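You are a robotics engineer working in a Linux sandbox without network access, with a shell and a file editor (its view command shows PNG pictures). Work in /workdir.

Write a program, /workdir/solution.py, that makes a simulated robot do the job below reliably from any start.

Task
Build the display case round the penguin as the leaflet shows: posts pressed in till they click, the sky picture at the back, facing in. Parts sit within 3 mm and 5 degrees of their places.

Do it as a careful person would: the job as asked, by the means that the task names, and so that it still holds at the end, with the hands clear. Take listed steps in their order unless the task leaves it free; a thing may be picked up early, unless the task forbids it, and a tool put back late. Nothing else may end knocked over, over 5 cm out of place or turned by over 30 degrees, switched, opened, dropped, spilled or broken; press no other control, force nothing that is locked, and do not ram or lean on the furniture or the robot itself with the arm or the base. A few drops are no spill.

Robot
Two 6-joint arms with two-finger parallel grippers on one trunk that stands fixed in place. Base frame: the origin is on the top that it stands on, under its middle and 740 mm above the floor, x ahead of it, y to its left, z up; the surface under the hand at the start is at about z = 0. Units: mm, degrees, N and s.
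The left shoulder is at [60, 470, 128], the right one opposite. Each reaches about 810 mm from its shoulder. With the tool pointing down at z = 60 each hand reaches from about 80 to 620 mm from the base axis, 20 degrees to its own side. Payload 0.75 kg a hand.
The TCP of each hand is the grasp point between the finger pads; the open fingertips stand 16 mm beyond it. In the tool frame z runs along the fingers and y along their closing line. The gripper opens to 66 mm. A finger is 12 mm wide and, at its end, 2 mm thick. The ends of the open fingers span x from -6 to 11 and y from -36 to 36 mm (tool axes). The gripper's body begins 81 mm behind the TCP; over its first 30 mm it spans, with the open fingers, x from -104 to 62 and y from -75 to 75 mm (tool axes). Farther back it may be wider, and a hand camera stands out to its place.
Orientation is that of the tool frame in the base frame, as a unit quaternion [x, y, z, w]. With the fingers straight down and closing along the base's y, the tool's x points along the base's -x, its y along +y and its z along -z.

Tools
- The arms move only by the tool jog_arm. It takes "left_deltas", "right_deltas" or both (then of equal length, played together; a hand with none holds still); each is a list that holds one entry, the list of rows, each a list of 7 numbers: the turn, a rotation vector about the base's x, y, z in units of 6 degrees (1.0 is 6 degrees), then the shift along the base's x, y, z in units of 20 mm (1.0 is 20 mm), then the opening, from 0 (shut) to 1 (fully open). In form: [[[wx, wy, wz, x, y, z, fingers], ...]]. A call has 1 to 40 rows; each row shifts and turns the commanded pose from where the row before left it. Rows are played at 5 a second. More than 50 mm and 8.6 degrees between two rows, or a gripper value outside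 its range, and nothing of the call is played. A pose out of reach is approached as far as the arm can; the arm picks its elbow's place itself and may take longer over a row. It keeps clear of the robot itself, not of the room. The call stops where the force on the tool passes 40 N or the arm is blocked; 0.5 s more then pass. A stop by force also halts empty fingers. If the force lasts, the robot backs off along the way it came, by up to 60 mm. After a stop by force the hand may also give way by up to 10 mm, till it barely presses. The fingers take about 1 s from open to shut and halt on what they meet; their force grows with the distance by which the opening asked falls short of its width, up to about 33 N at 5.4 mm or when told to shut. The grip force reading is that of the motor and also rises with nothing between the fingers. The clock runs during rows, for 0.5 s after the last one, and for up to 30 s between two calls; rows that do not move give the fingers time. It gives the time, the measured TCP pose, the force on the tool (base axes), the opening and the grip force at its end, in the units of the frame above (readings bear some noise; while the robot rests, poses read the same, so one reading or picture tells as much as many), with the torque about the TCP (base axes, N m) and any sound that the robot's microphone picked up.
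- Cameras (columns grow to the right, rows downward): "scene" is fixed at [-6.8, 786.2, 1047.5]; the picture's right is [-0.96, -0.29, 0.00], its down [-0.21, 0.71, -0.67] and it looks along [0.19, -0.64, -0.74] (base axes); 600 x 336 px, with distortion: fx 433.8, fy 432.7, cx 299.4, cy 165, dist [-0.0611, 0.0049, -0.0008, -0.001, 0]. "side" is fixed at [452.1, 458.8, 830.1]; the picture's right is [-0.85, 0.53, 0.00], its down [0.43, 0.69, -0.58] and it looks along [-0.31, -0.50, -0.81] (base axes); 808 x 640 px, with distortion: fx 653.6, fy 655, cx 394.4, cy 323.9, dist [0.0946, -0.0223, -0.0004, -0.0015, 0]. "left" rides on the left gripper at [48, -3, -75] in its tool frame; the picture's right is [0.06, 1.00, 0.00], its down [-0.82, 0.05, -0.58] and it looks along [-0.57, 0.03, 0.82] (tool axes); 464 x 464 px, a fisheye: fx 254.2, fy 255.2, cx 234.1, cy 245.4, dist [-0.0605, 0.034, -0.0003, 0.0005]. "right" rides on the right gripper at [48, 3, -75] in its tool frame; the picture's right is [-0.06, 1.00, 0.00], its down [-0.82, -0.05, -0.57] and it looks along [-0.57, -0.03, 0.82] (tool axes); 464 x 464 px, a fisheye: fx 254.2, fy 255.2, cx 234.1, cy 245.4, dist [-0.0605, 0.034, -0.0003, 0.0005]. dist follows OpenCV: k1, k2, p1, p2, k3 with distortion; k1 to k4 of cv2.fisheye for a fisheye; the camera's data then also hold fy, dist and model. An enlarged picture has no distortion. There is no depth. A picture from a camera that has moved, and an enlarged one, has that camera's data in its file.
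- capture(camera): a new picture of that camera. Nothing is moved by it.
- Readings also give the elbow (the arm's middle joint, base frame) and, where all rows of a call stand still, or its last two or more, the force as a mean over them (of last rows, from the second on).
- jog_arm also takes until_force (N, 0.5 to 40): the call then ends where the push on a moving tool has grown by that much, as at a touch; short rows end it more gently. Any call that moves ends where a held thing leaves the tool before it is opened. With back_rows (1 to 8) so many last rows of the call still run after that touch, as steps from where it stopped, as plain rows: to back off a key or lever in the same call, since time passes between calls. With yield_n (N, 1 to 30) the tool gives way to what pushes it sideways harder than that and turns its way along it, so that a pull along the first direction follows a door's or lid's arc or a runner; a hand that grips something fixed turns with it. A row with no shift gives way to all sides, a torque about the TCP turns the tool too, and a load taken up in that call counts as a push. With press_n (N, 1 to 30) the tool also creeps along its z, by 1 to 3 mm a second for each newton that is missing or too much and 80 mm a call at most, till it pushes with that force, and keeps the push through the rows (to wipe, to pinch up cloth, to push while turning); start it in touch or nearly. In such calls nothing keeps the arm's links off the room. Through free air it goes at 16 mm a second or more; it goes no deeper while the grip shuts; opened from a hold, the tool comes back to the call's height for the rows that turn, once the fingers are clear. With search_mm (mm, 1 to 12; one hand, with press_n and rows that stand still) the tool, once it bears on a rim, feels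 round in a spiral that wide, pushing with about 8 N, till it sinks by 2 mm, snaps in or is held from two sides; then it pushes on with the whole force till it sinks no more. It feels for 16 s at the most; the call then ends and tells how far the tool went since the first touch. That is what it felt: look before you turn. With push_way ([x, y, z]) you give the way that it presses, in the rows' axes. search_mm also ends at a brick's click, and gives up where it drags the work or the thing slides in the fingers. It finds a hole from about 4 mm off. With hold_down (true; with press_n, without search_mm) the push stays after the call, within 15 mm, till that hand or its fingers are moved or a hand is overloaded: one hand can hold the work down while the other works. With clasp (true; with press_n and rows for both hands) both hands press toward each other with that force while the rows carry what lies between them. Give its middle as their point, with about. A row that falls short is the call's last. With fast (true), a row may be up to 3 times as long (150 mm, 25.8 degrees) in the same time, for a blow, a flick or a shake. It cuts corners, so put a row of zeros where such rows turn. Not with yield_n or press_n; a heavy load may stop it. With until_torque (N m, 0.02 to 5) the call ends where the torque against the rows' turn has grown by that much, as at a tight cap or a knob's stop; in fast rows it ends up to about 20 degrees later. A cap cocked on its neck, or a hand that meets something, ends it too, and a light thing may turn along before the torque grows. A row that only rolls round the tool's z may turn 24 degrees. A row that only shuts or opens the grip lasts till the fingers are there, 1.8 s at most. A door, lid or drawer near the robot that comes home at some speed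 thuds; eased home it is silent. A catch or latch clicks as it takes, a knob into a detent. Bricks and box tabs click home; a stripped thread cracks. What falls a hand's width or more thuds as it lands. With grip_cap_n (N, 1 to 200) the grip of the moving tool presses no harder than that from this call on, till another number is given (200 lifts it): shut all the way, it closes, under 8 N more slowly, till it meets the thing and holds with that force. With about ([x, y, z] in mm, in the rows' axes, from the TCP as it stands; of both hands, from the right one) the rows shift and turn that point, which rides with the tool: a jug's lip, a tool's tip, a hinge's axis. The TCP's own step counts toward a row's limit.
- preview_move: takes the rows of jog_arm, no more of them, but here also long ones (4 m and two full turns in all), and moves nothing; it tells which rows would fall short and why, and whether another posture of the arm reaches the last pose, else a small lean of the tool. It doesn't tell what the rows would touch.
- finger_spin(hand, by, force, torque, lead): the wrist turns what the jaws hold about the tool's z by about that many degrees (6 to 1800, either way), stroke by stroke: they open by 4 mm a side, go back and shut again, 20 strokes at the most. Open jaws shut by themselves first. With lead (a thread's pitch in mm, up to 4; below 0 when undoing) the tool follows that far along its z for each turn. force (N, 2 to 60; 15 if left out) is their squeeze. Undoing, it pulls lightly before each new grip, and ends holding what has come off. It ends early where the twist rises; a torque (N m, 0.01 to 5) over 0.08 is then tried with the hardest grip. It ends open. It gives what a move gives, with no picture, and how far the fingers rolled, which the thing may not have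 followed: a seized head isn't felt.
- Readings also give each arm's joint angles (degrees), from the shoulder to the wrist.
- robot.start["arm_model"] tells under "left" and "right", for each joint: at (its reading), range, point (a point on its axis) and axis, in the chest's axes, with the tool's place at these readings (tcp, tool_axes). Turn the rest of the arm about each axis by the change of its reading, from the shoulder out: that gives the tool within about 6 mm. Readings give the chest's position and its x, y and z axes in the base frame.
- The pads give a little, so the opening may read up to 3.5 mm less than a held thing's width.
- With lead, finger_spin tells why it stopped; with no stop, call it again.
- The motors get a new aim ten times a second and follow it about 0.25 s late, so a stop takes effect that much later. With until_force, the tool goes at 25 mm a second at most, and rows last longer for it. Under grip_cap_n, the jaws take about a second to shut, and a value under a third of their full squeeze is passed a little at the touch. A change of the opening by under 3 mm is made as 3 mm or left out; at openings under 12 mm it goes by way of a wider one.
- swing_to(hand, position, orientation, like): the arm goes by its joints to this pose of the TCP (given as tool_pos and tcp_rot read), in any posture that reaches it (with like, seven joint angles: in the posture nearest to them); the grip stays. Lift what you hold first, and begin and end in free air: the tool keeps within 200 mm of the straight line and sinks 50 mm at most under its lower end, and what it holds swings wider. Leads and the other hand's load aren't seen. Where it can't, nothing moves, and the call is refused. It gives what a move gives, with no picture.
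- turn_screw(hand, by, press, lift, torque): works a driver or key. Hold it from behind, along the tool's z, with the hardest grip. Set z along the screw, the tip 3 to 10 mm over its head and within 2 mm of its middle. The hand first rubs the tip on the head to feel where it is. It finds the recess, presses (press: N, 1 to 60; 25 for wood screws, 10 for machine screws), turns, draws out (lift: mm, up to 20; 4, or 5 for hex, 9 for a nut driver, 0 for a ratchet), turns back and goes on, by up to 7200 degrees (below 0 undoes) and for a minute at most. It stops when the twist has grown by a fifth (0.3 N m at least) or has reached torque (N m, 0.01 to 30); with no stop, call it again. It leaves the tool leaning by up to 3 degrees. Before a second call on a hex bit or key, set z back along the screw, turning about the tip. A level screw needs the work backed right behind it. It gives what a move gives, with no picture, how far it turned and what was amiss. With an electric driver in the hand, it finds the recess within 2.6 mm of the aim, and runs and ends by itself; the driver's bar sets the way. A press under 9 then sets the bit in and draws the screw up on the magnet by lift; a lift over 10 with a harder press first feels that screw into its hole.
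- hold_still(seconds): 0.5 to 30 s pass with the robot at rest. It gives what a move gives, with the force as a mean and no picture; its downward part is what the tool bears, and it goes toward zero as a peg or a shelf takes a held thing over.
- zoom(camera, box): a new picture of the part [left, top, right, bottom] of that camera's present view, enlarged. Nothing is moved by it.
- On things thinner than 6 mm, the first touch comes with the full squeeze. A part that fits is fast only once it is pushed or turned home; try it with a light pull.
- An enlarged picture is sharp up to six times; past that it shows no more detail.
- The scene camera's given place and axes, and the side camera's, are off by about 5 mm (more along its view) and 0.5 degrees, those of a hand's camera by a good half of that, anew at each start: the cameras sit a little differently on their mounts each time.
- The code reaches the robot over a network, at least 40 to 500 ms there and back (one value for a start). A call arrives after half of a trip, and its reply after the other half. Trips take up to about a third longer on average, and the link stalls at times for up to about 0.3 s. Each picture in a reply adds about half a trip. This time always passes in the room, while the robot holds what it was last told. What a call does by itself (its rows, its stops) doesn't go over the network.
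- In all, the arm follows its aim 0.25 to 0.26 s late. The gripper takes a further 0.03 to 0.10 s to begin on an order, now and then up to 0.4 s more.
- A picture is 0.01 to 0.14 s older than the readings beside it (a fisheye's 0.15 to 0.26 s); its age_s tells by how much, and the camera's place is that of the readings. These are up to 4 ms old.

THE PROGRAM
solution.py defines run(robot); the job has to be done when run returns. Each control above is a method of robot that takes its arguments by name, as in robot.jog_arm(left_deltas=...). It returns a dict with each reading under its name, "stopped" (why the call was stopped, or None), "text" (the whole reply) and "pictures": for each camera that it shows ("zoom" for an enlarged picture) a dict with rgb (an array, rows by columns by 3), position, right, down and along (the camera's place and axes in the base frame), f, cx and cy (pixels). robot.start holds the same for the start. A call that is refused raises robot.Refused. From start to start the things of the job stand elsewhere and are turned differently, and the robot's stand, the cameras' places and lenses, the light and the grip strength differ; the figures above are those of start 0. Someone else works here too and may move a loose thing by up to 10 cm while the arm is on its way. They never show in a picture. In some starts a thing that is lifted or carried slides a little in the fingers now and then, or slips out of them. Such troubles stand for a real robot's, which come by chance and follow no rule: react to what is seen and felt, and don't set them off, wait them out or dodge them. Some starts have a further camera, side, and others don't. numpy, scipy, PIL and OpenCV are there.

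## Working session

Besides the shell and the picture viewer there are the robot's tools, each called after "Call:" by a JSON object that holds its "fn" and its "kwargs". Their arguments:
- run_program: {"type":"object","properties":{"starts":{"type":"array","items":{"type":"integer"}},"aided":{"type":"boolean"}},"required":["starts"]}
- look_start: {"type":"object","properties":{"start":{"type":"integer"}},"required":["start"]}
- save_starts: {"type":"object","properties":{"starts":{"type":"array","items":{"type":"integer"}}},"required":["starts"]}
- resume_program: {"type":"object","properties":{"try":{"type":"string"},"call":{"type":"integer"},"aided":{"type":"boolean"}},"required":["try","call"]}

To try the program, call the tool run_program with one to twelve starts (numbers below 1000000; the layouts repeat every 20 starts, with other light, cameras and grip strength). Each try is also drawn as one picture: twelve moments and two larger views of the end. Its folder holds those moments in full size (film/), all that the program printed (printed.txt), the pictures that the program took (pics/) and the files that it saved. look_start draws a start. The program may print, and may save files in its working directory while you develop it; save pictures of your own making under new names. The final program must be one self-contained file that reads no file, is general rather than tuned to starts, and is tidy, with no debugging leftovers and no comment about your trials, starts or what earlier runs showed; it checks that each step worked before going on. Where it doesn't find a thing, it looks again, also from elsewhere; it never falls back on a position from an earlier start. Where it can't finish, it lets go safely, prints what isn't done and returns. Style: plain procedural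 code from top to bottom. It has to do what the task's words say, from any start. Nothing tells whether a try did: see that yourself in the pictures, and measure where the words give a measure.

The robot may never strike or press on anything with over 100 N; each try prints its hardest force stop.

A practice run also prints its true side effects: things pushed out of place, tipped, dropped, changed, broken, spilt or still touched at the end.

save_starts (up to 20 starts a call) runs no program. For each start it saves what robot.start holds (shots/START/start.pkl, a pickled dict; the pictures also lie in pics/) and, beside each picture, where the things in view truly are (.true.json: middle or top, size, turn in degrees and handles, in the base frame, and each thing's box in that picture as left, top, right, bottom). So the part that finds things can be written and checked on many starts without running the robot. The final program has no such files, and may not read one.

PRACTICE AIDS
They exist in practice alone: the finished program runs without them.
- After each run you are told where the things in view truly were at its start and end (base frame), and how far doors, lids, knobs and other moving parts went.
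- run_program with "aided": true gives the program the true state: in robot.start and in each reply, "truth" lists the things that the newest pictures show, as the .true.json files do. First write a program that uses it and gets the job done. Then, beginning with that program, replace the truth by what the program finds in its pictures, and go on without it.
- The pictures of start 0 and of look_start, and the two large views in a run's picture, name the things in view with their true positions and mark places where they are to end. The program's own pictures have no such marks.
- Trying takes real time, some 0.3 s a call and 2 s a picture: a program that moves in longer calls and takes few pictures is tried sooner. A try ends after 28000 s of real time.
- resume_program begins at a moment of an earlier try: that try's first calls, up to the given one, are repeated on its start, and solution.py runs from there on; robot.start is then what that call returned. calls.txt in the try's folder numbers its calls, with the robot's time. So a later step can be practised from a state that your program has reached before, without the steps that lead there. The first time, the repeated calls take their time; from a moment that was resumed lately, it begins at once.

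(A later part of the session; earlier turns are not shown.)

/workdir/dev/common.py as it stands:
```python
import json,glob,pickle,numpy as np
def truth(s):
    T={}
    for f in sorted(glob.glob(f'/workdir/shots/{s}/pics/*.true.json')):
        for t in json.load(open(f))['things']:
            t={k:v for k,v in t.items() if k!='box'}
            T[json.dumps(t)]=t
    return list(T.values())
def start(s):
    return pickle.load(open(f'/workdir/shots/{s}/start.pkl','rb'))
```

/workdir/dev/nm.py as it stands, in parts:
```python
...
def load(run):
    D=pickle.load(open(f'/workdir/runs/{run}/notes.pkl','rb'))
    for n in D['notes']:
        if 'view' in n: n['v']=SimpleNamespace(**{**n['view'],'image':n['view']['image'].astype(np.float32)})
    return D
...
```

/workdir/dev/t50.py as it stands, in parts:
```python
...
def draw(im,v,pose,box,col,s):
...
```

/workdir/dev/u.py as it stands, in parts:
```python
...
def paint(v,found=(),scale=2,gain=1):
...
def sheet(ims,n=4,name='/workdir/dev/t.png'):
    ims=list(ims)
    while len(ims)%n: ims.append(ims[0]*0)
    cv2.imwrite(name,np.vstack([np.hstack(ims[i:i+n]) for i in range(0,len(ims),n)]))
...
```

```bash
cd /workdir/src; cat d_panes.py
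```

```text
# ---------------------------------------------------------------- the panes
# A pane's frame has its origin in the middle of its lower edge, x along that edge and z up.
# A slot is the pose of a pane that is just entering its grooves.

SLOTS = {"back": shift(52, 0, 141) @ spin(z=90), "right": shift(0, -52, 141),
         "left": shift(0, 52, 141), "front": shift(-52, 0, 141) @ spin(z=90)}
WATCHED_FROM = {"back": 42, "right": 65, "left": 65, "front": 128}
PANE = (-48, -1.5, 0, 48, 1.5, 109)
FAR, NEAR = (48, 0, 0), (-48, 0, 0)
PANE_LEAN = spin(y=4)
AROUND_SLOT = [(x, 0, z) for x in (-64, 64) for z in (-25, 50)]


def find_sky(hand):
    """The place in the rack of the pane that shows a yellow sun in a blue sky toward the front."""
    ring = np.array([(0, np.cos(angle), np.sin(angle)) for angle in np.arange(12) * np.pi / 6])
    for spot in ((-110, -240, 240), (-140, -230, 215), (-70, -260, 235)):
        move(hand, aim(spot, 5, 20))
        view = look(hand)[0]
        scores = []
        for x, y in RACKED_PANES:
            sun, sky = (np.median(blueness(sample(view.image, pixels_of(view, ring * radius + (x, y - 25, 101)))))
                        for radius in (4, 16))
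            scores.append(sky - sun if sky > 0.1 else 0)
        say("sky", np.round(scores, 2))
        if max(scores) > 0.25:
            return RACKED_PANES[int(np.argmax(scores))]
    raise Trouble("the sky picture is not to be seen")


def racked_pane(hand, place):
    return shift(*place, 13) @ spin(z=-90 * hand.side)


def pane_hold(tilt):
    """The deepest hold at this tilt that keeps the fingers off the post under them."""
    return aim((0, 0, 55 + 0.9 * tilt), 0, tilt)


def plan_pane(hands, place, slot):
    """The hand and the hold that take a pane to its slot without stretching an arm too far."""
    plans = []
    for hand in hands:
        poses = shift(z=35) @ racked_pane(hand, place), hand.kit.case @ slot @ shift(z=12) @ PANE_LEAN
        for tilt in range(39, 55, 3):
            farthest = max(stretch(hand, pose @ pane_hold(tilt)) for pose in poses)
            plans.append((max(farthest, 550) + 0.5 * tilt, hand, pane_hold(tilt)))
    return min(plans, key=lambda plan: plan[0])[1:]


def take_pane(hand, place, hold):
    pane = racked_pane(hand, place)
    move(hand, pane @ shift(-70 if hand.name == "left" else -30, 0, 130) @ hold)
    for _ in range(3):
        move(hand, pane @ shift(-35, 0, 85) @ hold)
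        look(hand)
        grip(hand, 30, 1)
        move(hand, pane @ shift(-15, 0, 40) @ hold, 80)
        look(hand)
        glide(hand, pane @ hold, pane[:3, :3] @ (15, 0, -40), 6)
        grip(hand, 8, 3)
        if clasp(hand, pane, hold, 3):
            return
    raise Trouble("a pane is not in its rack")


def lift_pane(hand):
    move(hand, shift(z=35) @ hand.origin, 40)
    move(hand, shift(0, 75 if hand.name == "left" else 0, 165) @ hand.origin)


def follow_posts(kit, views, near, count, screens=()):
    """Finds where the case stands from the plinth and the posts nearest to a place on top of it."""
    posts = sorted(SET_POSTS, key=lambda box: np.linalg.norm(np.add(box[:2], 8) - near[:2]))[:count]

    def model(eye, reach):
        edges = np.concatenate([outline(box, eye, 4, 0.5) for box in posts])
        parts = [("any", edges[(edges[:, 0, 2] > 80) & (edges[:, 0, 2] < 139)]), ("walnut", plinth_edges(eye))]
        return [(kind, edges[~hidden(edges[:, 0] + edges[:, 2], eye, [*SET_POSTS, *screens])])
                for kind, edges in parts]

    result = fit(kit.case, views, model, apply(kit.case, near), (0.01, 0.01, 1, 2, 2, 0.01), (5, 3, 2, 1.5, 1))
    tell("posts", result, kit.case)
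    if result.edge_share < 0.55:
        raise Trouble("the posts are not to be seen")
    kit.case = result.pose


def pane_model(placing, kind):
    """The outline of a pane that has this pose in the case's frame, but for what the fingers hide."""
    def model(eye, reach):
        edges = outline(PANE, eye, 4, 0.3)
        x, _, z = edges[:, 0].T
        edges = edges[z < np.where((abs(eye[1]) < 15) & (x < 0), 100, 70)]
        return [(kind, edges[~hidden(apply(placing, edges[:, 0]), apply(placing, eye), SET_POSTS, 1)])]

    return model


def see_held_pane(hand, other, slot, kind, before):
    """Finds, from both hands' cameras, where the posts stand and how the pane sits in the fingers;
    tells whether it could. before holds the other hand's views from before the pane came."""
    kit = hand.kit
    own = look(hand, apply(kit.case @ slot, [(52, -14, -25), (52, 14, -25), (48, 0, 50)]))
    wide, close = look(other, apply(kit.case @ slot, AROUND_SLOT))
    follow_posts(kit, [*own, wide, close], slot[:3, 3], 2)
    tool, pane = tool_of(hand), pose_of(hand)
    model = pane_model(inverse(kit.case) @ pane, kind)
    change = np.min([change_of(wide, view) for view in before], axis=0)
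    results = [fit(guess, [*own, close], model, tool[:3, 3], (0.7, 1.5, 0.7, 1.5, 0.4, 1.5), (2, 1.5, 1, 0.8))
               for guess in (pane, find_slid(pane, tool, model, [(wide, change)]))]
    result = max(results, key=lambda each: each.edges)
    say("pane", gap(inverse(pane) @ result.pose, np.eye(4)) * DEG, [each.edges for each in results], round(result.edge_share, 2))
    note("pane", hand, None, result)
    if result.edge_share < 0.7:
        return False
    hand.held = inverse(tool) @ result.pose
    return True


def leaning(slot, corner, along, height):
    """The pose of a leaning pane that has one corner at this place in the slot."""
    return slot @ shift(along, 0, height) @ PANE_LEAN @ shift(*-np.array(corner))


def enter_slot(hand, slot):
    """Leads a leaning pane in by its far corner, then by its near one, and sets it upright;
    tells whether nothing stopped it."""
    tries = [(0, 0), (0, 0.7), (0, -0.7)]
    return (np.linalg.norm(miss_of(hand, leaning(slot, FAR, 47.4, 10), FAR)[1][:2]) < 3
            and peck(hand, leaning(slot, FAR, 47.4, -4), FAR, tries)
            and peck(hand, leaning(slot, NEAR, -47.6, -5), NEAR, tries)
            and glide(hand, slot @ shift(z=-12) @ spin(y=1), DOWN, 2, limit=8))


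def in_grooves(hand, slot):
    """Whether both lower corners of the held pane lie in the grooves."""
    corners = apply(inverse(slot) @ pose_of(hand), [FAR, NEAR])
    say("corners", corners.ravel())
    return (corners[:, 2] < -3).all() and (np.abs(corners - [FAR, NEAR])[:, :2] < 2.5).all()


def lower_pane(hand, slot):
    """Lowers an entered pane onto the plinth."""
    for _ in range(4):
        glide(hand, slot @ shift(z=-25), DOWN, 4)
        glide(hand, slot @ shift(z=-112), DOWN, 10)
        bear_down(hand, hand.angles, 0)
        trace("seated", hand, slot @ shift(z=-110))
        if miss_of(hand, slot @ shift(z=-110))[1][2] > -8:
            return
    raise Trouble("a pane sticks in its grooves")


def set_pane(hand, other, slot, kind, before):
    """Slides the held pane down the grooves of a slot and lets go."""
    kit = hand.kit
    move(hand, kit.case @ slot @ shift(z=36) @ PANE_LEAN)
    look(hand)
    for _ in range(4):
        move(hand, leaning(kit.case @ slot, FAR, 47.4, 28), 60)
        if not see_held_pane(hand, other, slot, kind, before):
            say("NOT SEEN")
            continue
        glide(hand, leaning(kit.case @ slot, FAR, 47.4, 10), DOWN, 3, FAR)
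        if (see_held_pane(hand, other, slot, kind, before) and enter_slot(hand, kit.case @ slot)
                and see_held_pane(hand, other, slot, kind, before) and in_grooves(hand, kit.case @ slot)):
            break
        say("NOT IN")
        bear_down(hand, hand.angles, 0)
        move(hand, shift(z=25) @ pose_of(hand), 40)
    else:
        raise Trouble("a pane does not go into its grooves")
    try:
        lower_pane(hand, kit.case @ slot)
    except Trouble:
        if hand.origin is not None:
            raise
    release(hand, 20)
    away = shift(*(kit.case @ slot)[:3, :3] @ (-15, 0, 60))
    move(hand, away @ pose_of(hand), 80)
    grip(hand, 66, 1)
    move(hand, away @ pose_of(hand))


def fit_pane(left, right, place, side):
    """Takes a pane to one side of the case. Gives the hand that watched."""
    slot, kit = SLOTS[side], left.kit
    holding = [each for each in kit.hands if each.origin is not None]
    hand, hold = plan_pane(holding or (kit.hands if side == "left" else [right]), place, slot)
    other = left if hand is right else right
    say("PANE", side, hand.name, hold[:3, 3])
    if hand is left and not holding:
        move(right, aim((60, -380, 260), 45, 10))
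        take_pane(hand, place, hold)
        lift_pane(hand)
        move(hand, kit.case @ shift(-100, 120, 180) @ spin(z=-45))
    if side == "right" and not holding:
        move(right, aim((0, -260, 260), 70, 30))
    watch(other, slot[:3, 3], WATCHED_FROM[side])
    before = [snapshot(other)]
    if hand.origin is None:
        take_pane(hand, place, hold)
        before.append(snapshot(other))
        lift_pane(hand)
    set_pane(hand, other, slot, "any" if side == "back" else "tinted", before)
    return other


def pane_home(hand, slot):
    """Whether a pane's upper edge is seen level with the tops of the posts."""
    view = look(hand, apply(slot, AROUND_SLOT))[1]
    points = np.stack(np.meshgrid(np.linspace(-34, 34, 70), [0], np.linspace(-3, 3, 13), indexing="ij"), -1)
    colours = np.log(sample(smooth(view), pixels_of(view, apply(slot, points[:, 0]))) + 10)
    steps = np.linalg.norm(np.median(colours[:, 3:] - colours[:, :-3], axis=0), axis=1)
    say("home", round(steps.max(), 3))
    return steps.max() > 0.09


def check_pane(hand, side):
    """Makes sure, from up to three places, that a pane is all the way down."""
    slot = SLOTS[side]
    for height in (0, 30, 60):
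        watch(hand, slot[:3, 3] + (0, 0, height), WATCHED_FROM[side])
        if pane_home(hand, hand.kit.case @ slot):
            return
    raise Trouble("a pane is not seen to be down")
```

```bash
cd /workdir/src; cat e_lid.py f_job.py z_debug.py
```

```text
# ---------------------------------------------------------------- the lid
# The lid's frame has its origin in the middle of its underside.

LID = (-65.8, -65.8, 0.2, 65.8, 65.8, 7.8)
KNOB_TOP = [(x, y, 25) for x in (-4, 0, 4) for y in (-4, 0, 4)]
LID_HOLD = aim((0, 0, 21.5), -55, 30) @ shift(-1, 0, -8)
LID_SEAT = shift(z=140.5)


def lid_model(eye, reach):
    return [("walnut", outline(LID, eye, 6, 0.3))]


def fit_lid(guess, view):
    """The lid's pose if it lies at about guess, with its brass knob; else None."""
    result = fit(guess, [view], lid_model, guess[:3, 3], (3, 3, 4, 8, 8, 2), (12, 8, 5, 3, 2, 1.5))
    knob = sample(view.image, pixels_of(view, apply(result.pose, KNOB_TOP)))
    tell("lid", result, guess)
    say("knob", np.median(blueness(knob)), result.pose[:3, 3], yaw_of(result.pose))
    if result.edges < 40 or np.median(blueness(knob)) > -0.35:
        return None
    return result.pose @ spin(z=-90 * round((yaw_of(result.pose) - 5) / 90))


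def find_lid(hand):
    for x, y in ((-50, 255), (-50, 170), (-50, 340), (-130, 270), (30, 270)):
        move(hand, aim((x, y, 250), -90, 0))
        view = look(hand)[0]
        for guess in square_guesses(view, 17, 4):
            lid = fit_lid(guess @ shift(z=-8), view)
            if lid is not None:
                return lid
    raise Trouble("the lid is not to be seen")


def reach_lid(hand, lid):
    """Closes in on the knob, looking on the way; tells whether the fingers hold it."""
    move(hand, lid @ shift(-12, 16, 100) @ LID_HOLD)
    grip(hand, 48, 1)
    lid = fit_lid(lid, look(hand)[0])
    if lid is None:
        return False
    move(hand, lid @ shift(-9, 12, 36) @ LID_HOLD, 80)
    lid = fit_lid(lid, snapshot(hand))
    if lid is None or not glide(hand, lid @ LID_HOLD, lid[:3, :3] @ (9, -12, -36), 6):
        return False
    grip(hand, 20, 4)
    return clasp(hand, lid, LID_HOLD, 21)


def take_lid(hand):
    for _ in range(4):
        if reach_lid(hand, find_lid(hand)):
            move(hand, shift(z=30) @ hand.origin, 40)
            move(hand, shift(*hand.origin[:2, 3], 185) @ spin(z=yaw_of(hand.origin)))
            return
        move(hand, shift(z=60) @ pose_of(hand), 80)
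    raise Trouble("the lid's knob cannot be gripped")


def see_top(hand, lid):
    """Looks at the top of the case from two sides. Follows the posts, and gives the lid's pose
    if it is near the one given; else None."""
    kit = hand.kit
    top = [(x, y, z) for x in (-68, 68) for y in (-68, 68) for z in (80, 175)]
    views = []
    for heading in sorted((48, 115), key=lambda each: -apply(spin(z=-each), tool_of(hand)[:3, 2])[0]):
        watch(hand, (0, 0, 185), heading)
        views += look(hand, apply(kit.case, top))
    height = (inverse(kit.case) @ lid)[2, 3]
    screens = [(-69, -69, height - 3, 69, 69, height + 11), (50, -48, 31, 54, 48, 141)]
    follow_posts(kit, views, LID_SEAT[:3, 3], 4, screens)
    result = fit(lid, views[1::2], lid_model, lid[:3, 3], (4, 4, 4, 6, 6, 6), (14, 10, 6, 3, 2, 1.2, 0.8))
    tell("lid", result, lid)
    note("lid", hand, None, result)
    return result.pose if result.edge_share > 0.55 else None


def see_held_lid(hand, other):
    lid = see_top(other, pose_of(hand))
    if lid is not None:
        hand.held = inverse(tool_of(hand)) @ lid
    return lid is not None


def set_lid(hand, other):
    """Lowers the held lid onto the pegs and lets go."""
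    kit = hand.kit
    move(hand, kit.case @ LID_SEAT @ shift(z=45))
    tries = [(0, 0), (0, 0), (0.7, 0.7), (-0.7, 0.7), (-0.7, -0.7), (0.7, -0.7)]
    for _ in range(4):
        move(hand, kit.case @ LID_SEAT @ shift(z=36), 60)
        if not see_held_lid(hand, other):
            say("NOT SEEN")
            continue
        glide(hand, kit.case @ LID_SEAT @ shift(z=17), DOWN, 3)
        if see_held_lid(hand, other) and peck(hand, kit.case @ LID_SEAT @ shift(z=2), (0, 0, 0), tries):
            break
        say("NOT IN")
    else:
        raise Trouble("the lid does not go onto the pegs")
    glide(hand, kit.case @ LID_SEAT @ shift(z=-3), DOWN, 1.6, limit=5)
    trace("seated", hand, kit.case @ LID_SEAT)
    bear_down(hand, hand.angles, 0)
    release(hand, 40)
    move(hand, shift(-10, 15, 60) @ pose_of(hand), 80)


def fit_the_lid(left, right):
    say("LID")
    park(left)
    watch(right, (0, 0, 185), 48)
    if left.origin is None:
        take_lid(left)
    set_lid(left, right)


def check_lid(left, right):
    """Makes sure that the lid lies flat on the posts; if it lies amiss, it is set again."""
    kit = left.kit
    if left.origin is not None:
        fit_the_lid(left, right)
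    for _ in range(3):
        lid = see_top(right, kit.case @ LID_SEAT)
        if lid is None:
            continue
        miss = gap(lid, kit.case @ LID_SEAT)
        say("FINAL", miss * DEG)
        if np.linalg.norm(miss[:3]) < np.radians(1.5) and np.linalg.norm(miss[3:]) < 2.5:
            return
        watch(right, (0, 0, 185), 48)
        if reach_lid(left, lid):
            move(left, shift(z=40) @ pose_of(left), 40)
            set_lid(left, right)
    raise Trouble("the lid is not seen to lie on the posts")


# ---------------------------------------------------------------- the job

def survey(kit):
    """Takes both hands aside and finds the case anew."""
    for hand in kit.hands:
        park(hand)
    for hand in kit.hands:
        if hand.origin is None and find_case(hand):
            break


def persist(kit, step, *arguments):
    """Does a step. If it goes wrong, the hands draw back, look again and take it up anew."""
    for _ in range(3):
        try:
            return step(*arguments)
        except Trouble as trouble:  # debug
            say("RETRY", trouble)
            survey(kit)  # debug
        except Trouble:
            survey(kit)
    return step(*arguments)


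def put_back(hand):
    """Returns the held part to where it was taken from."""
    for height in (165, 36):
        move(hand, shift(z=height) @ hand.origin)
        with suppress(Trouble):
            look(hand)
    peck(hand, shift(z=1) @ hand.origin, (0, 0, 0), [(0, 0), (1, 1), (-1, 1), (-1, -1), (1, -1)])
    trace("back", hand, hand.origin)
    bear_down(hand, hand.angles, 0)
    release(hand, hand.width + 20)


def build(kit, undone):
    """Builds the case, and strikes each part off the list once it is in place."""
    left, right = kit.hands
    calibrate(left)
    calibrate(right)
    sky = persist(kit, find_sky, right)
    clear = [place for place in RACKED_PANES if place != sky]
    survey(kit)
    for place, (x, y) in zip(RACKED_POSTS, SOCKETS):
        persist(kit, fit_post, left, right, place, shift(x, y, 31))
        persist(kit, check_post, left, right, shift(x, y, 31))
        undone.pop(0)
    survey(kit)
    for place, side in ((sky, "back"), (clear[2], "left"), (clear[0], "right"), (clear[1], "front")):
        watcher = persist(kit, fit_pane, left, right, place, side)
        persist(kit, check_pane, watcher, side)
        undone.pop(0)
    persist(kit, fit_the_lid, left, right)
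    persist(kit, check_lid, left, right)
    undone.pop(0)


def run(robot):
    kit = SimpleNamespace(case=np.eye(4), clicked=False)
    kit.hands = [make_hand(robot, name, kit) for name in ("left", "right")]
    undone = ["back right post", "front right post", "front left post", "back left post",
              "sky pane", "left pane", "right pane", "front pane", "lid"]
    try:
        build(kit, undone)
        print("The display case is built.")
    except (Trouble, robot.Refused) as trouble:
        say("TROUBLE", trouble)
        print(f"Stopped, since {trouble}. Not done: {', '.join(undone)}.")
    for hand in sorted(kit.hands, key=lambda each: each.origin is not None):
        with suppress(Trouble, robot.Refused):
            park(hand)
            if hand.origin is not None:
                put_back(hand)
                park(hand)


import pickle
np.set_printoptions(precision=2, suppress=True, linewidth=200)
NOTES = []
DEG = np.array([57.296] * 3 + [1] * 3)
DEBUG = SimpleNamespace(calls=0, clock=0.0, hands={})


class Counted:
    def __init__(self, robot):
        self.inner = robot

    def __getattr__(self, name):
        thing = getattr(self.inner, name)
        if name in ("start", "Refused"):
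            return thing

        def call(**arguments):
            DEBUG.calls += 1
            return thing(**arguments)
        return call


def record(hand, reply):
    DEBUG.clock = reply["clock"]
    DEBUG.hands[hand.name] = hand
    hand.reply = {k: v for k, v in reply.items() if k not in ("pictures", "truth")}
    if reply.get("heard") or reply.get("stopped"):
        say("   !!", hand.name, reply.get("heard"), reply.get("stopped"))


def note(tag, hand, view=None, result=None, **more):
    entry = dict(tag=tag, hand=hand.name, clock=DEBUG.clock, call=DEBUG.calls, pose=tool_of(hand), mount=hand.mount,
                 width=hand.width, held=hand.held, case=hand.kit.case, **more)
    if view is not None:
        entry["view"] = {**vars(view), "image": view.image.astype(np.uint8)}
    if result is not None:
        entry["result"] = {k: v for k, v in vars(result).items() if k != "found"}
    NOTES.append(entry)


def say(*words):
    with open("say.txt", "a") as f:
        print(f"{DEBUG.calls:4d} {DEBUG.clock:5.0f} n{len(NOTES) - 1:<3d}", *words, file=f)


def trace(tag, hand, goal, point=(0, 0, 0), *more):
    e = -gap(goal @ shift(*point), pose_of(hand) @ shift(*point)) * DEG
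    say(f"  {tag:6}", hand.name[0], " ".join(f"{x:.1f}" for x in e[:3]), "|", " ".join(f"{x:.1f}" for x in e[3:]), "F", *hand.force,
        *(["w", hand.width] if tag != "glide" else []), *[np.round(m, 1) for m in more])


def tell(tag, result, reference):
    say(tag, gap(result.pose, reference) * DEG, f"e {result.edges} {result.edge_share:.2f}")


plain_run = run


def run(robot):
    try:
        plain_run(Counted(robot))
    finally:
        pickle.dump(dict(notes=NOTES), open("notes.pkl", "wb"))
```

```bash
cd /workdir/dev; cat nm.py t50.py t62.py t63.py t66.py t67.py sm; cat ../sv; ls ../runs | tail -40
```

```text
"""montage of notes: run [filter] [first] [last]"""
from u import *
def load(run):
    D=pickle.load(open(f'/workdir/runs/{run}/notes.pkl','rb'))
    for n in D['notes']:
        if 'view' in n: n['v']=SimpleNamespace(**{**n['view'],'image':n['view']['image'].astype(np.float32)})
    return D
if __name__=='__main__':
    N=load(sys.argv[1])['notes']; I=eval(sys.argv[2]) if len(sys.argv)>2 else range(len(N)); ims=[]
    for i in I:
        n=N[i]
        if 'v' not in n: continue
        im=paint(n['v'],scale=1); cv2.putText(im,f"{i%len(N)} {n['tag']} {n['hand'][0]} {n['clock']:.0f}",(5,20),0,.6,(0,0,255),2); ims.append(im)
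    sheet(ims)
from nm import *
exec(open('/workdir/src/d_panes.py').read().split('def racked_pane')[0])
exec(open('/workdir/src/e_lid.py').read().split('def fit_lid')[0])
N=load('023_start15')['notes']
def draw(im,v,pose,box,col,s):
    c=np.array(box,float).reshape(2,3)
    for a in range(3):
        i,j=(a+1)%3,(a+2)%3
        for p in (0,1):
            for q in (0,1):
                A=c[0].copy();A[i]=c[p,i];A[j]=c[q,j];B=A.copy();B[a]=c[1,a]
                px=(pixels_of(v,apply(pose,np.linspace(A,B,12)))+.5)*s-.5
                cv2.polylines(im,[(px*8).astype(np.int32)],False,col,1,cv2.LINE_AA,3)
def circ(im,v,pose,c,r,col,s):
    t=np.linspace(0,6.29,30); P=np.c_[c[0]+r*np.cos(t),c[1]+r*np.sin(t),0*t+c[2]]
    px=(pixels_of(v,apply(pose,P))+.5)*s-.5
    cv2.polylines(im,[(px*8).astype(np.int32)],False,col,1,cv2.LINE_AA,3)
if __name__=='__main__':
    v=N[56]['v']; lid=N[57]['result']['pose']; case=N[57]['case']
    r=fit(lid,[v],lid_model,lid[:3,3],(2,2,2,3,3,3),(1.2,.8))
    s=3
    im=paint(v,r.found,scale=s,gain=1.5)
    for x,y in SOCKETS:
        circ(im,v,lid,(x,y,8),3.2,(255,255,0),s); circ(im,v,case,(x,y,148),2.5,(255,0,255),s)
    for b in SET_POSTS: draw(im,v,case,b,(255,0,255),s)
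    draw(im,v,case,PLINTH,(255,0,255),s)
    cv2.imwrite('t.png',im)
from t50 import *
ims=[]
N=load('028_start205')['notes']
for n in N[:2]:
    v=n['v']; b=n['result']['pose']; im=paint(v,scale=1); draw(im,v,b,BOARD,(255,0,255),1); draw(im,v,b,PLINTH,(0,255,255),1); ims.append(im); print(b[:3,3],yaw_of(b),{k:x for k,x in n['result'].items() if k!='pose'})
N=load('028_start203')['notes']
for i in (85,87): ims.append(paint(N[i]['v'],scale=1))
N=load('028_start211')['notes']
I=[i for i,n in enumerate(N) if n['tag']=='post']
for i in I[1:4:2]:
    n=N[i]
    for k in (i-3,i-1):
        v=N[k]['v']; im=paint(v,scale=1); draw(im,v,n['result']['pose'],(-8,-8,0,8,8,124),(255,0,255),1); draw(im,v,n['case'],PLINTH,(0,255,255),1)
        for x,y in SOCKETS: draw(im,v,n['case'],(x-8.3,y-8.3,31,x+8.3,y+8.3,31),(0,255,255),1)
        ims.append(im)
sheet(ims)
from t50 import *
ims=[]
for run,i in eval(sys.argv[1]):
    N=load(run)['notes']; n=N[i]; assert n['tag']=='pane',n['tag']
    for k in (i-4,i-3,i-2,i-1):
        v=N[k]['v']; im=paint(v,scale=1); draw(im,v,n['result']['pose'],PANE,(255,0,255),1)
        for b in SET_POSTS: draw(im,v,n['case'],b,(0,255,255),1)
        ims.append(im)
sheet(ims)
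from t50 import *
import glob
A={'left':[],'right':[]}
for run in sorted(glob.glob('/workdir/runs/02[78]*')):
    run=run.split('/')[-1]
    if run[-3:] in('215','217'): continue
    N=load(run)['notes']; P=[n for n in N if n['tag']=='pane']
    for n in P[::3]+P[1::3]:
        A[n['hand']].append((inverse(n['result']['pose'])@n['pose'])[1,[0,2,3]]*[57.3,57.3,1])
for h,a in A.items(): a=np.array(a); print(h,len(a),a.mean(0),a.std(0),abs(a).max(0))
def fit_plinth(guess, *views):
    return fit(guess, views, lambda eye, reach: [("walnut", plinth_edges(eye))], guess[:3, 3],
                 (0.01, 0.01, 5, 5, 5, 0.01), (14, 10, 6, 4, 2.5, 1.5)[2 * (len(views) - 1):])
ims=[]
for run in ('028_start217','028_start213'):
    N=load(run)['notes']; v=N[64]['v']; r=fit_plinth(N[64]['case'],v); print(N[64]['case'][:2,3],yaw_of(N[64]['case']),r.edges,r.edge_share)
    im=paint(v,r.found,scale=5); c=(pixels_of(v,np.array([0,0,40.]))*5).astype(int); ims.append(im[c[1]-350:c[1]+350,c[0]-350:c[0]+350])
sheet(ims,2)
from t50 import *
def fp(case,views,near,count,reaches=(5,3,2,1.5,1)):
    posts = sorted(SET_POSTS, key=lambda box: np.linalg.norm(np.add(box[:2], 8) - near[:2]))[:count]
    def model(eye, reach):
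        edges = np.concatenate([outline(box, eye, 4, 0.5) for box in posts])
        parts = [("any", edges[(edges[:, 0, 2] > 80) & (edges[:, 0, 2] < 139)]), ("walnut", plinth_edges(eye))]
        return [(kind, edges[~hidden(edges[:, 0] + edges[:, 2], eye, [*SET_POSTS])]) for kind, edges in parts]
    return fit(case, views, model, apply(case, near), (0.01, 0.01, 1, 2, 2, 0.01), reaches)
def fit_plinth(guess, *views):
    return fit(guess, views, lambda eye, reach: [("walnut", plinth_edges(eye))], guess[:3, 3],
                 (0.01, 0.01, 5, 5, 5, 0.01), (14, 10, 6, 4, 2.5, 1.5)[2 * (len(views) - 1):])
S=lambda r:f"{r.pose[:2,3]} {yaw_of(r.pose):.1f} {r.edges} {r.edge_share:.2f}"
N=load('028_start217')['notes']; near=np.array([52,0,141]); ims=[]
for i in (72,77,82,87):
    V=[N[k]['v'] for k in range(i-4,i)]; c=N[i]['case']
    print(i,c[:2,3],round(yaw_of(c),1),'| plinth',S(fit_plinth(c,V[2])),'| obs',S(fp(c,V[2:],near,4)),'| own',S(fp(c,V[:2],near,4)))
for i in (67,68,70):
    v=N[i]['v']; im=paint(v,scale=3)
    for b in SET_POSTS+[PLINTH]: draw(im,v,N[64]['case'],b,(0,255,255),3)
    ims.append(im[:650,400:1020])
sheet(ims,3)
#!/bin/bash
# sm BATCH : one line of events for each try
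for r in /workdir/runs/$1*; do echo -n "${r##*start}: "; grep -E "POST|PANE|LID|clicked|peck|NOT|home|FINAL|TROUBLE|RETRY|LOST|MOVED|!!|fingers" $r/say.txt | sed 's/  */ /g; s/^ //' | awk '$4=="POST"{printf "P "; next} $4=="PANE"{printf "| %s%s ",$5,substr($6,1,1); next} $4=="LID"{printf "| LID "; next} $4=="clicked"{if($5!="True")printf "noclick "; next} /snap/{next} $4=="home"{if($5<0.15)printf "h%s ",$5; next} $4=="fingers"{if($5<0.85)printf "f%s ",$5; next} $4=="FINAL"{$1=$2=$3=$4=""; printf "%s", $0; next} {$2=""; printf "<%s> ", $0}'; echo; done
017_start1
017_start15
017_start7
018_start15
019_start15
020_start15
021_start15
022_start15
023_start15
024_start15
025_start100
025_start101
025_start107
025_start108
025_start109
025_start112
026_start100
026_start101
026_start107
026_start108
026_start109
026_start112
027_start100
027_start101
027_start107
027_start108
027_start109
027_start112
028_start202
028_start203
028_start204
028_start205
028_start206
028_start210
028_start211
028_start213
028_start214
028_start215
028_start216
028_start217cat: ../sv: No such file or directory
```

```bash
cd /workdir/dev; cat u.py; grep -nE "POST|post|NOT|TROUBLE|RETRY|taken" ../runs/028_start211/say.txt | head -60; grep -nE "POST|post |NOT|TROUBLE|RETRY" ../runs/028_start204/say.txt | head -30
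```

```text
import sys,pickle,time,os
sys.path[:0]=['/workdir/src','/workdir/dev']
import a_base
from a_base import *
from common import *
np.set_printoptions(precision=2,suppress=True,linewidth=170)
DEG=np.array([57.296]*3+[1]*3)
def toolT(r,h):
    T=shift(*r[h+'_tool_pos']); T[:3,:3]=Rotation.from_quat(r[h+'_tcp_rot']).as_matrix(); return T
def paint(v,found=(),scale=2,gain=1):
    im=cv2.resize(np.clip(v.image[:,:,::-1]*gain,0,255).astype(np.uint8),None,fx=scale,fy=scale,interpolation=cv2.INTER_CUBIC).copy()
    for kind,o,w in found:
        if w is not v: continue
        for q,off in zip(o[5],o[2]):
            a=(q[:2]+.5)*scale-.5
            if np.isnan(off): cv2.circle(im,tuple(int(x) for x in a*8),8,(0,0,255),-1,cv2.LINE_AA,3)
            else:
                cv2.line(im,tuple(int(x) for x in a*8),tuple(int(x) for x in (a+q[2:]*off*scale)*8),(0,255,255),1,cv2.LINE_AA,3); cv2.circle(im,tuple(int(x) for x in a*8),8,(0,255,0),-1,cv2.LINE_AA,3)
    return im
def sheet(ims,n=4,name='/workdir/dev/t.png'):
    ims=list(ims)
    while len(ims)%n: ims.append(ims[0]*0)
    cv2.imwrite(name,np.vstack([np.hstack(ims[i:i+n]) for i in range(0,len(ims),n)]))
def brief(r): return 'none' if r is None else f"e {r.edges} {r.edge_share:.2f} l {r.lines} {r.line_share:.2f}"
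6:  13    21 n3   POST [ 52. -52.]
15:  29    44 n5     taken  l -0.2 0.2 -0.1 | 0.4 -1.5 -0.6 F 1.3 0.5 3.9 w 15.1 31.7
19:  40    55 n12  post [  0.11  -0.29  -0.25   1.63   0.43 -14.66] e 93 0.95
26:  48    61 n17  post [ 0.09 -0.32 -0.13  1.16  0.56 -8.87] e 84 0.86
46:  67    84 n18  NOT IN
49:  72    86 n22  post [-1.49 -0.61 -0.28  1.17 -0.81 -1.38] e 94 0.96
61:  85    98 n27  post [-1.42 -0.6  -0.27  1.13 -1.18 -1.35] e 87 0.89
76:  99   115 n28  NOT IN
79: 104   116 n32  post [-1.72 -0.32 -0.35  1.17 -1.69 -8.47] e 83 0.85
88: 114   125 n37  post [-2.16 -0.33 -0.47  0.75 -2.1  -2.66] e 87 0.89
105: 130   145 n38  NOT IN
108: 135   146 n42  post [-2.84 -0.47 -0.48  0.92 -3.19 -1.37] e 88 0.90
120: 148   158 n47  post [-3.01 -0.42 -0.54  0.97 -3.69 -2.45] e 88 0.90
135: 162   176 n48  NOT IN
136: 162   176 n48  RETRY a post does not go into its socket
139: 168   188 n49  POST [ 52. -52.]
143: 178   198 n56  post [-4.02 -0.59 -0.36  1.13 -5.48 -2.86] e 87 0.89
152: 188   206 n61  post [-4.13 -0.66 -0.4   1.26 -5.45 -2.52] e 87 0.89
167: 202   224 n62  NOT IN
170: 207   226 n66  post [-4.26 -1.07 -0.24  1.38 -4.82  4.81] e 88 0.90
182: 220   237 n71  post [-3.49 -0.38 -0.34  0.84 -4.23 -3.27] e 86 0.88
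196: 233   254 n72  NOT IN
199: 238   255 n76  post [-4.58 -0.56 -0.46  1.23 -5.92 -3.22] e 90 0.92
211: 251   267 n81  post [-4.8  -0.54 -0.51  1.16 -6.44 -2.7 ] e 86 0.88
226: 265   284 n82  NOT IN
229: 270   286 n86  post [-5.62 -0.64 -0.62  1.34 -7.65 -3.16] e 92 0.94
240: 282   297 n91  post [-5.61 -0.63 -0.52  1.32 -8.14 -2.78] e 85 0.87
256: 297   315 n92  NOT IN
257: 297   315 n92  RETRY a post does not go into its socket
260: 303   327 n93  POST [ 52. -52.]
264: 313   337 n100 post [-5.96 -0.46 -0.6   1.09 -8.62 -4.31] e 87 0.89
274: 324   347 n105 post [-6.16 -0.5  -0.66  1.17 -8.76 -4.42] e 90 0.92
289: 338   365 n106 NOT IN
292: 343   366 n110 post [-6.87 -1.2  -0.48  1.74 -9.19  2.92] e 88 0.90
305: 357   379 n115 post [-5.26 -0.46 -0.47  0.93 -7.28 -3.31] e 88 0.90
320: 371   396 n116 NOT IN
323: 376   398 n120 post [-6.76 -0.78 -0.65  1.5  -8.82 -3.48] e 90 0.92
335: 389   410 n125 post [-6.3  -0.7  -0.61  1.38 -8.94 -2.39] e 86 0.88
350: 403   427 n126 NOT IN
353: 408   429 n130 post [ -7.3   -0.85  -0.72   1.71 -10.4   -3.02] e 90 0.92
364: 420   439 n135 post [ -7.    -0.81  -0.4    1.56 -10.41  -3.02] e 89 0.91
380: 435   458 n136 NOT IN
381: 435   458 n136 RETRY a post does not go into its socket
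384: 441   470 n137 POST [ 52. -52.]
388: 451   480 n144 post [ -8.23  -0.61  -0.63   1.4  -12.3   -5.42] e 85 0.87
398: 462   490 n149 post [ -8.    -0.72  -0.62   1.77 -12.23  -7.38] e 89 0.91
413: 476   507 n150 NOT IN
416: 481   508 n154 post [ -8.1   -0.73  -0.8    1.62 -11.77  -5.97] e 87 0.89
428: 494   520 n159 post [ -8.13  -0.71  -0.62   1.6  -12.25  -5.13] e 87 0.89
443: 508   538 n160 NOT IN
446: 513   539 n164 post [ -8.93  -1.09  -0.61   1.91 -12.86  -2.79] e 85 0.87
461: 529   554 n169 post [ -9.3   -1.01  -0.77   2.03 -13.97  -5.12] e 89 0.91
475: 542   570 n170 NOT IN
478: 547   572 n174 post [-11.47  -1.07  -0.84   2.15 -17.7   -6.  ] e 88 0.90
488: 558   582 n179 post [-11.58  -1.09  -0.97   2.21 -17.95  -5.68] e 88 0.90
503: 572   599 n180 NOT IN
504: 572   599 n180 TROUBLE a post does not go into its socket
6:  12    22 n3   POST [ 52. -52.]
18:  38    57 n12  post [ 0.19 -0.59  0.28  0.95  0.38  0.11] e 91 0.93
27:  48    67 n17  post [-0.33 -0.55 -0.16  0.92  0.04 -0.17] e 90 0.92
53:  74   105 n18  POST [-52. -52.]
66: 101   141 n27  post [-0.87 -1.61  0.29  2.28 -0.72  4.05] e 85 0.87
77: 113   153 n32  post [ -0.16  -1.5    0.13   3.29  -1.29 -10.93] e 92 0.94
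98: 134   184 n33  POST [-52.  52.]
110: 160   219 n42  post [-1.02 -0.67  0.16  1.15 -0.49  0.85] e 90 0.92
120: 171   230 n47  post [-0.76 -0.57  0.08  0.93 -0.48  0.89] e 91 0.93
146: 197   267 n48  POST [52. 52.]
158: 223   300 n57  post [-0.53  0.08 -0.16 -0.1   0.08 -1.36] e 84 0.86
169: 235   312 n62  post [-0.2   0.11 -0.23 -0.07  0.07 -1.32] e 81 0.83
```

```bash
cd /workdir/dev; cat > t70.py <<'E'
from t50 import *
ims=[]
for run,i in eval(sys.argv[1]):
    N=load(run)['notes']; n=N[i]; assert n['tag']=='post'
    for k in (i-3,i-1):
        v=N[k]['v']; im=paint(v,scale=1); draw(im,v,n['result']['pose'],(-8,-8,0,8,8,124),(255,0,255),1)
        ims.append(im)
sheet(ims)
E
python3 t70.py "[('028_start211',12),('028_start211',22),('028_start204',27),('028_start204',32),('028_start202',12),('028_start213',57)]"
```

```text
Traceback (most recent call last):
  File "/workdir/dev/t70.py", line 4, in <module>
    N=load(run)['notes']; n=N[i]; assert n['tag']=='post'
                                         ^^^^^^^^^^^^^^^^
AssertionError
```

View /workdir/dev/t.png

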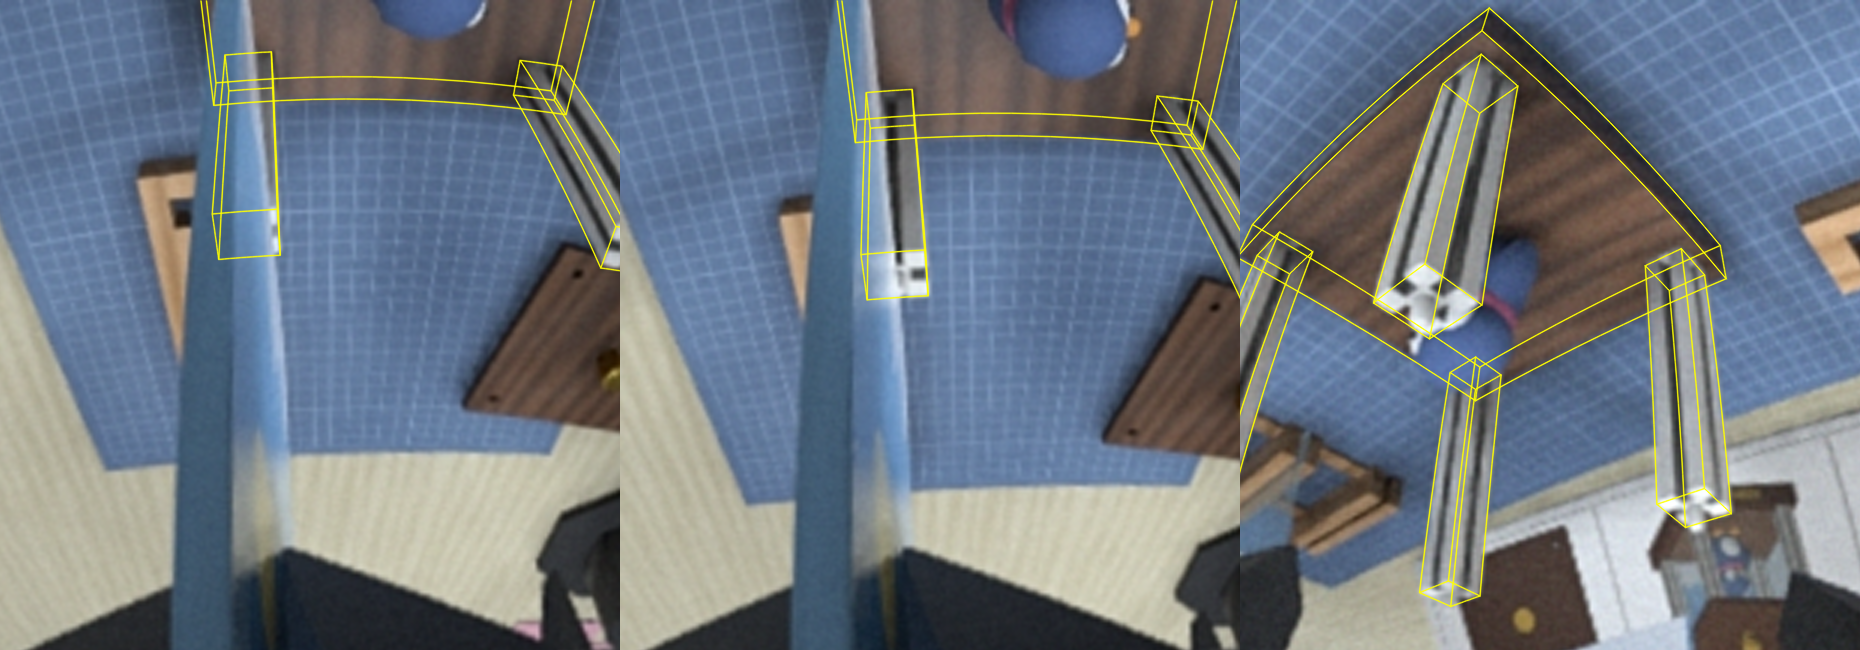

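```bash
cd /workdir/dev; python3 t70.py "[('028_start211',13),('028_start211',23),('028_start204',28),('028_start204',33),('028_start202',13),('028_start213',58)]"
```

```text
(no output)
```

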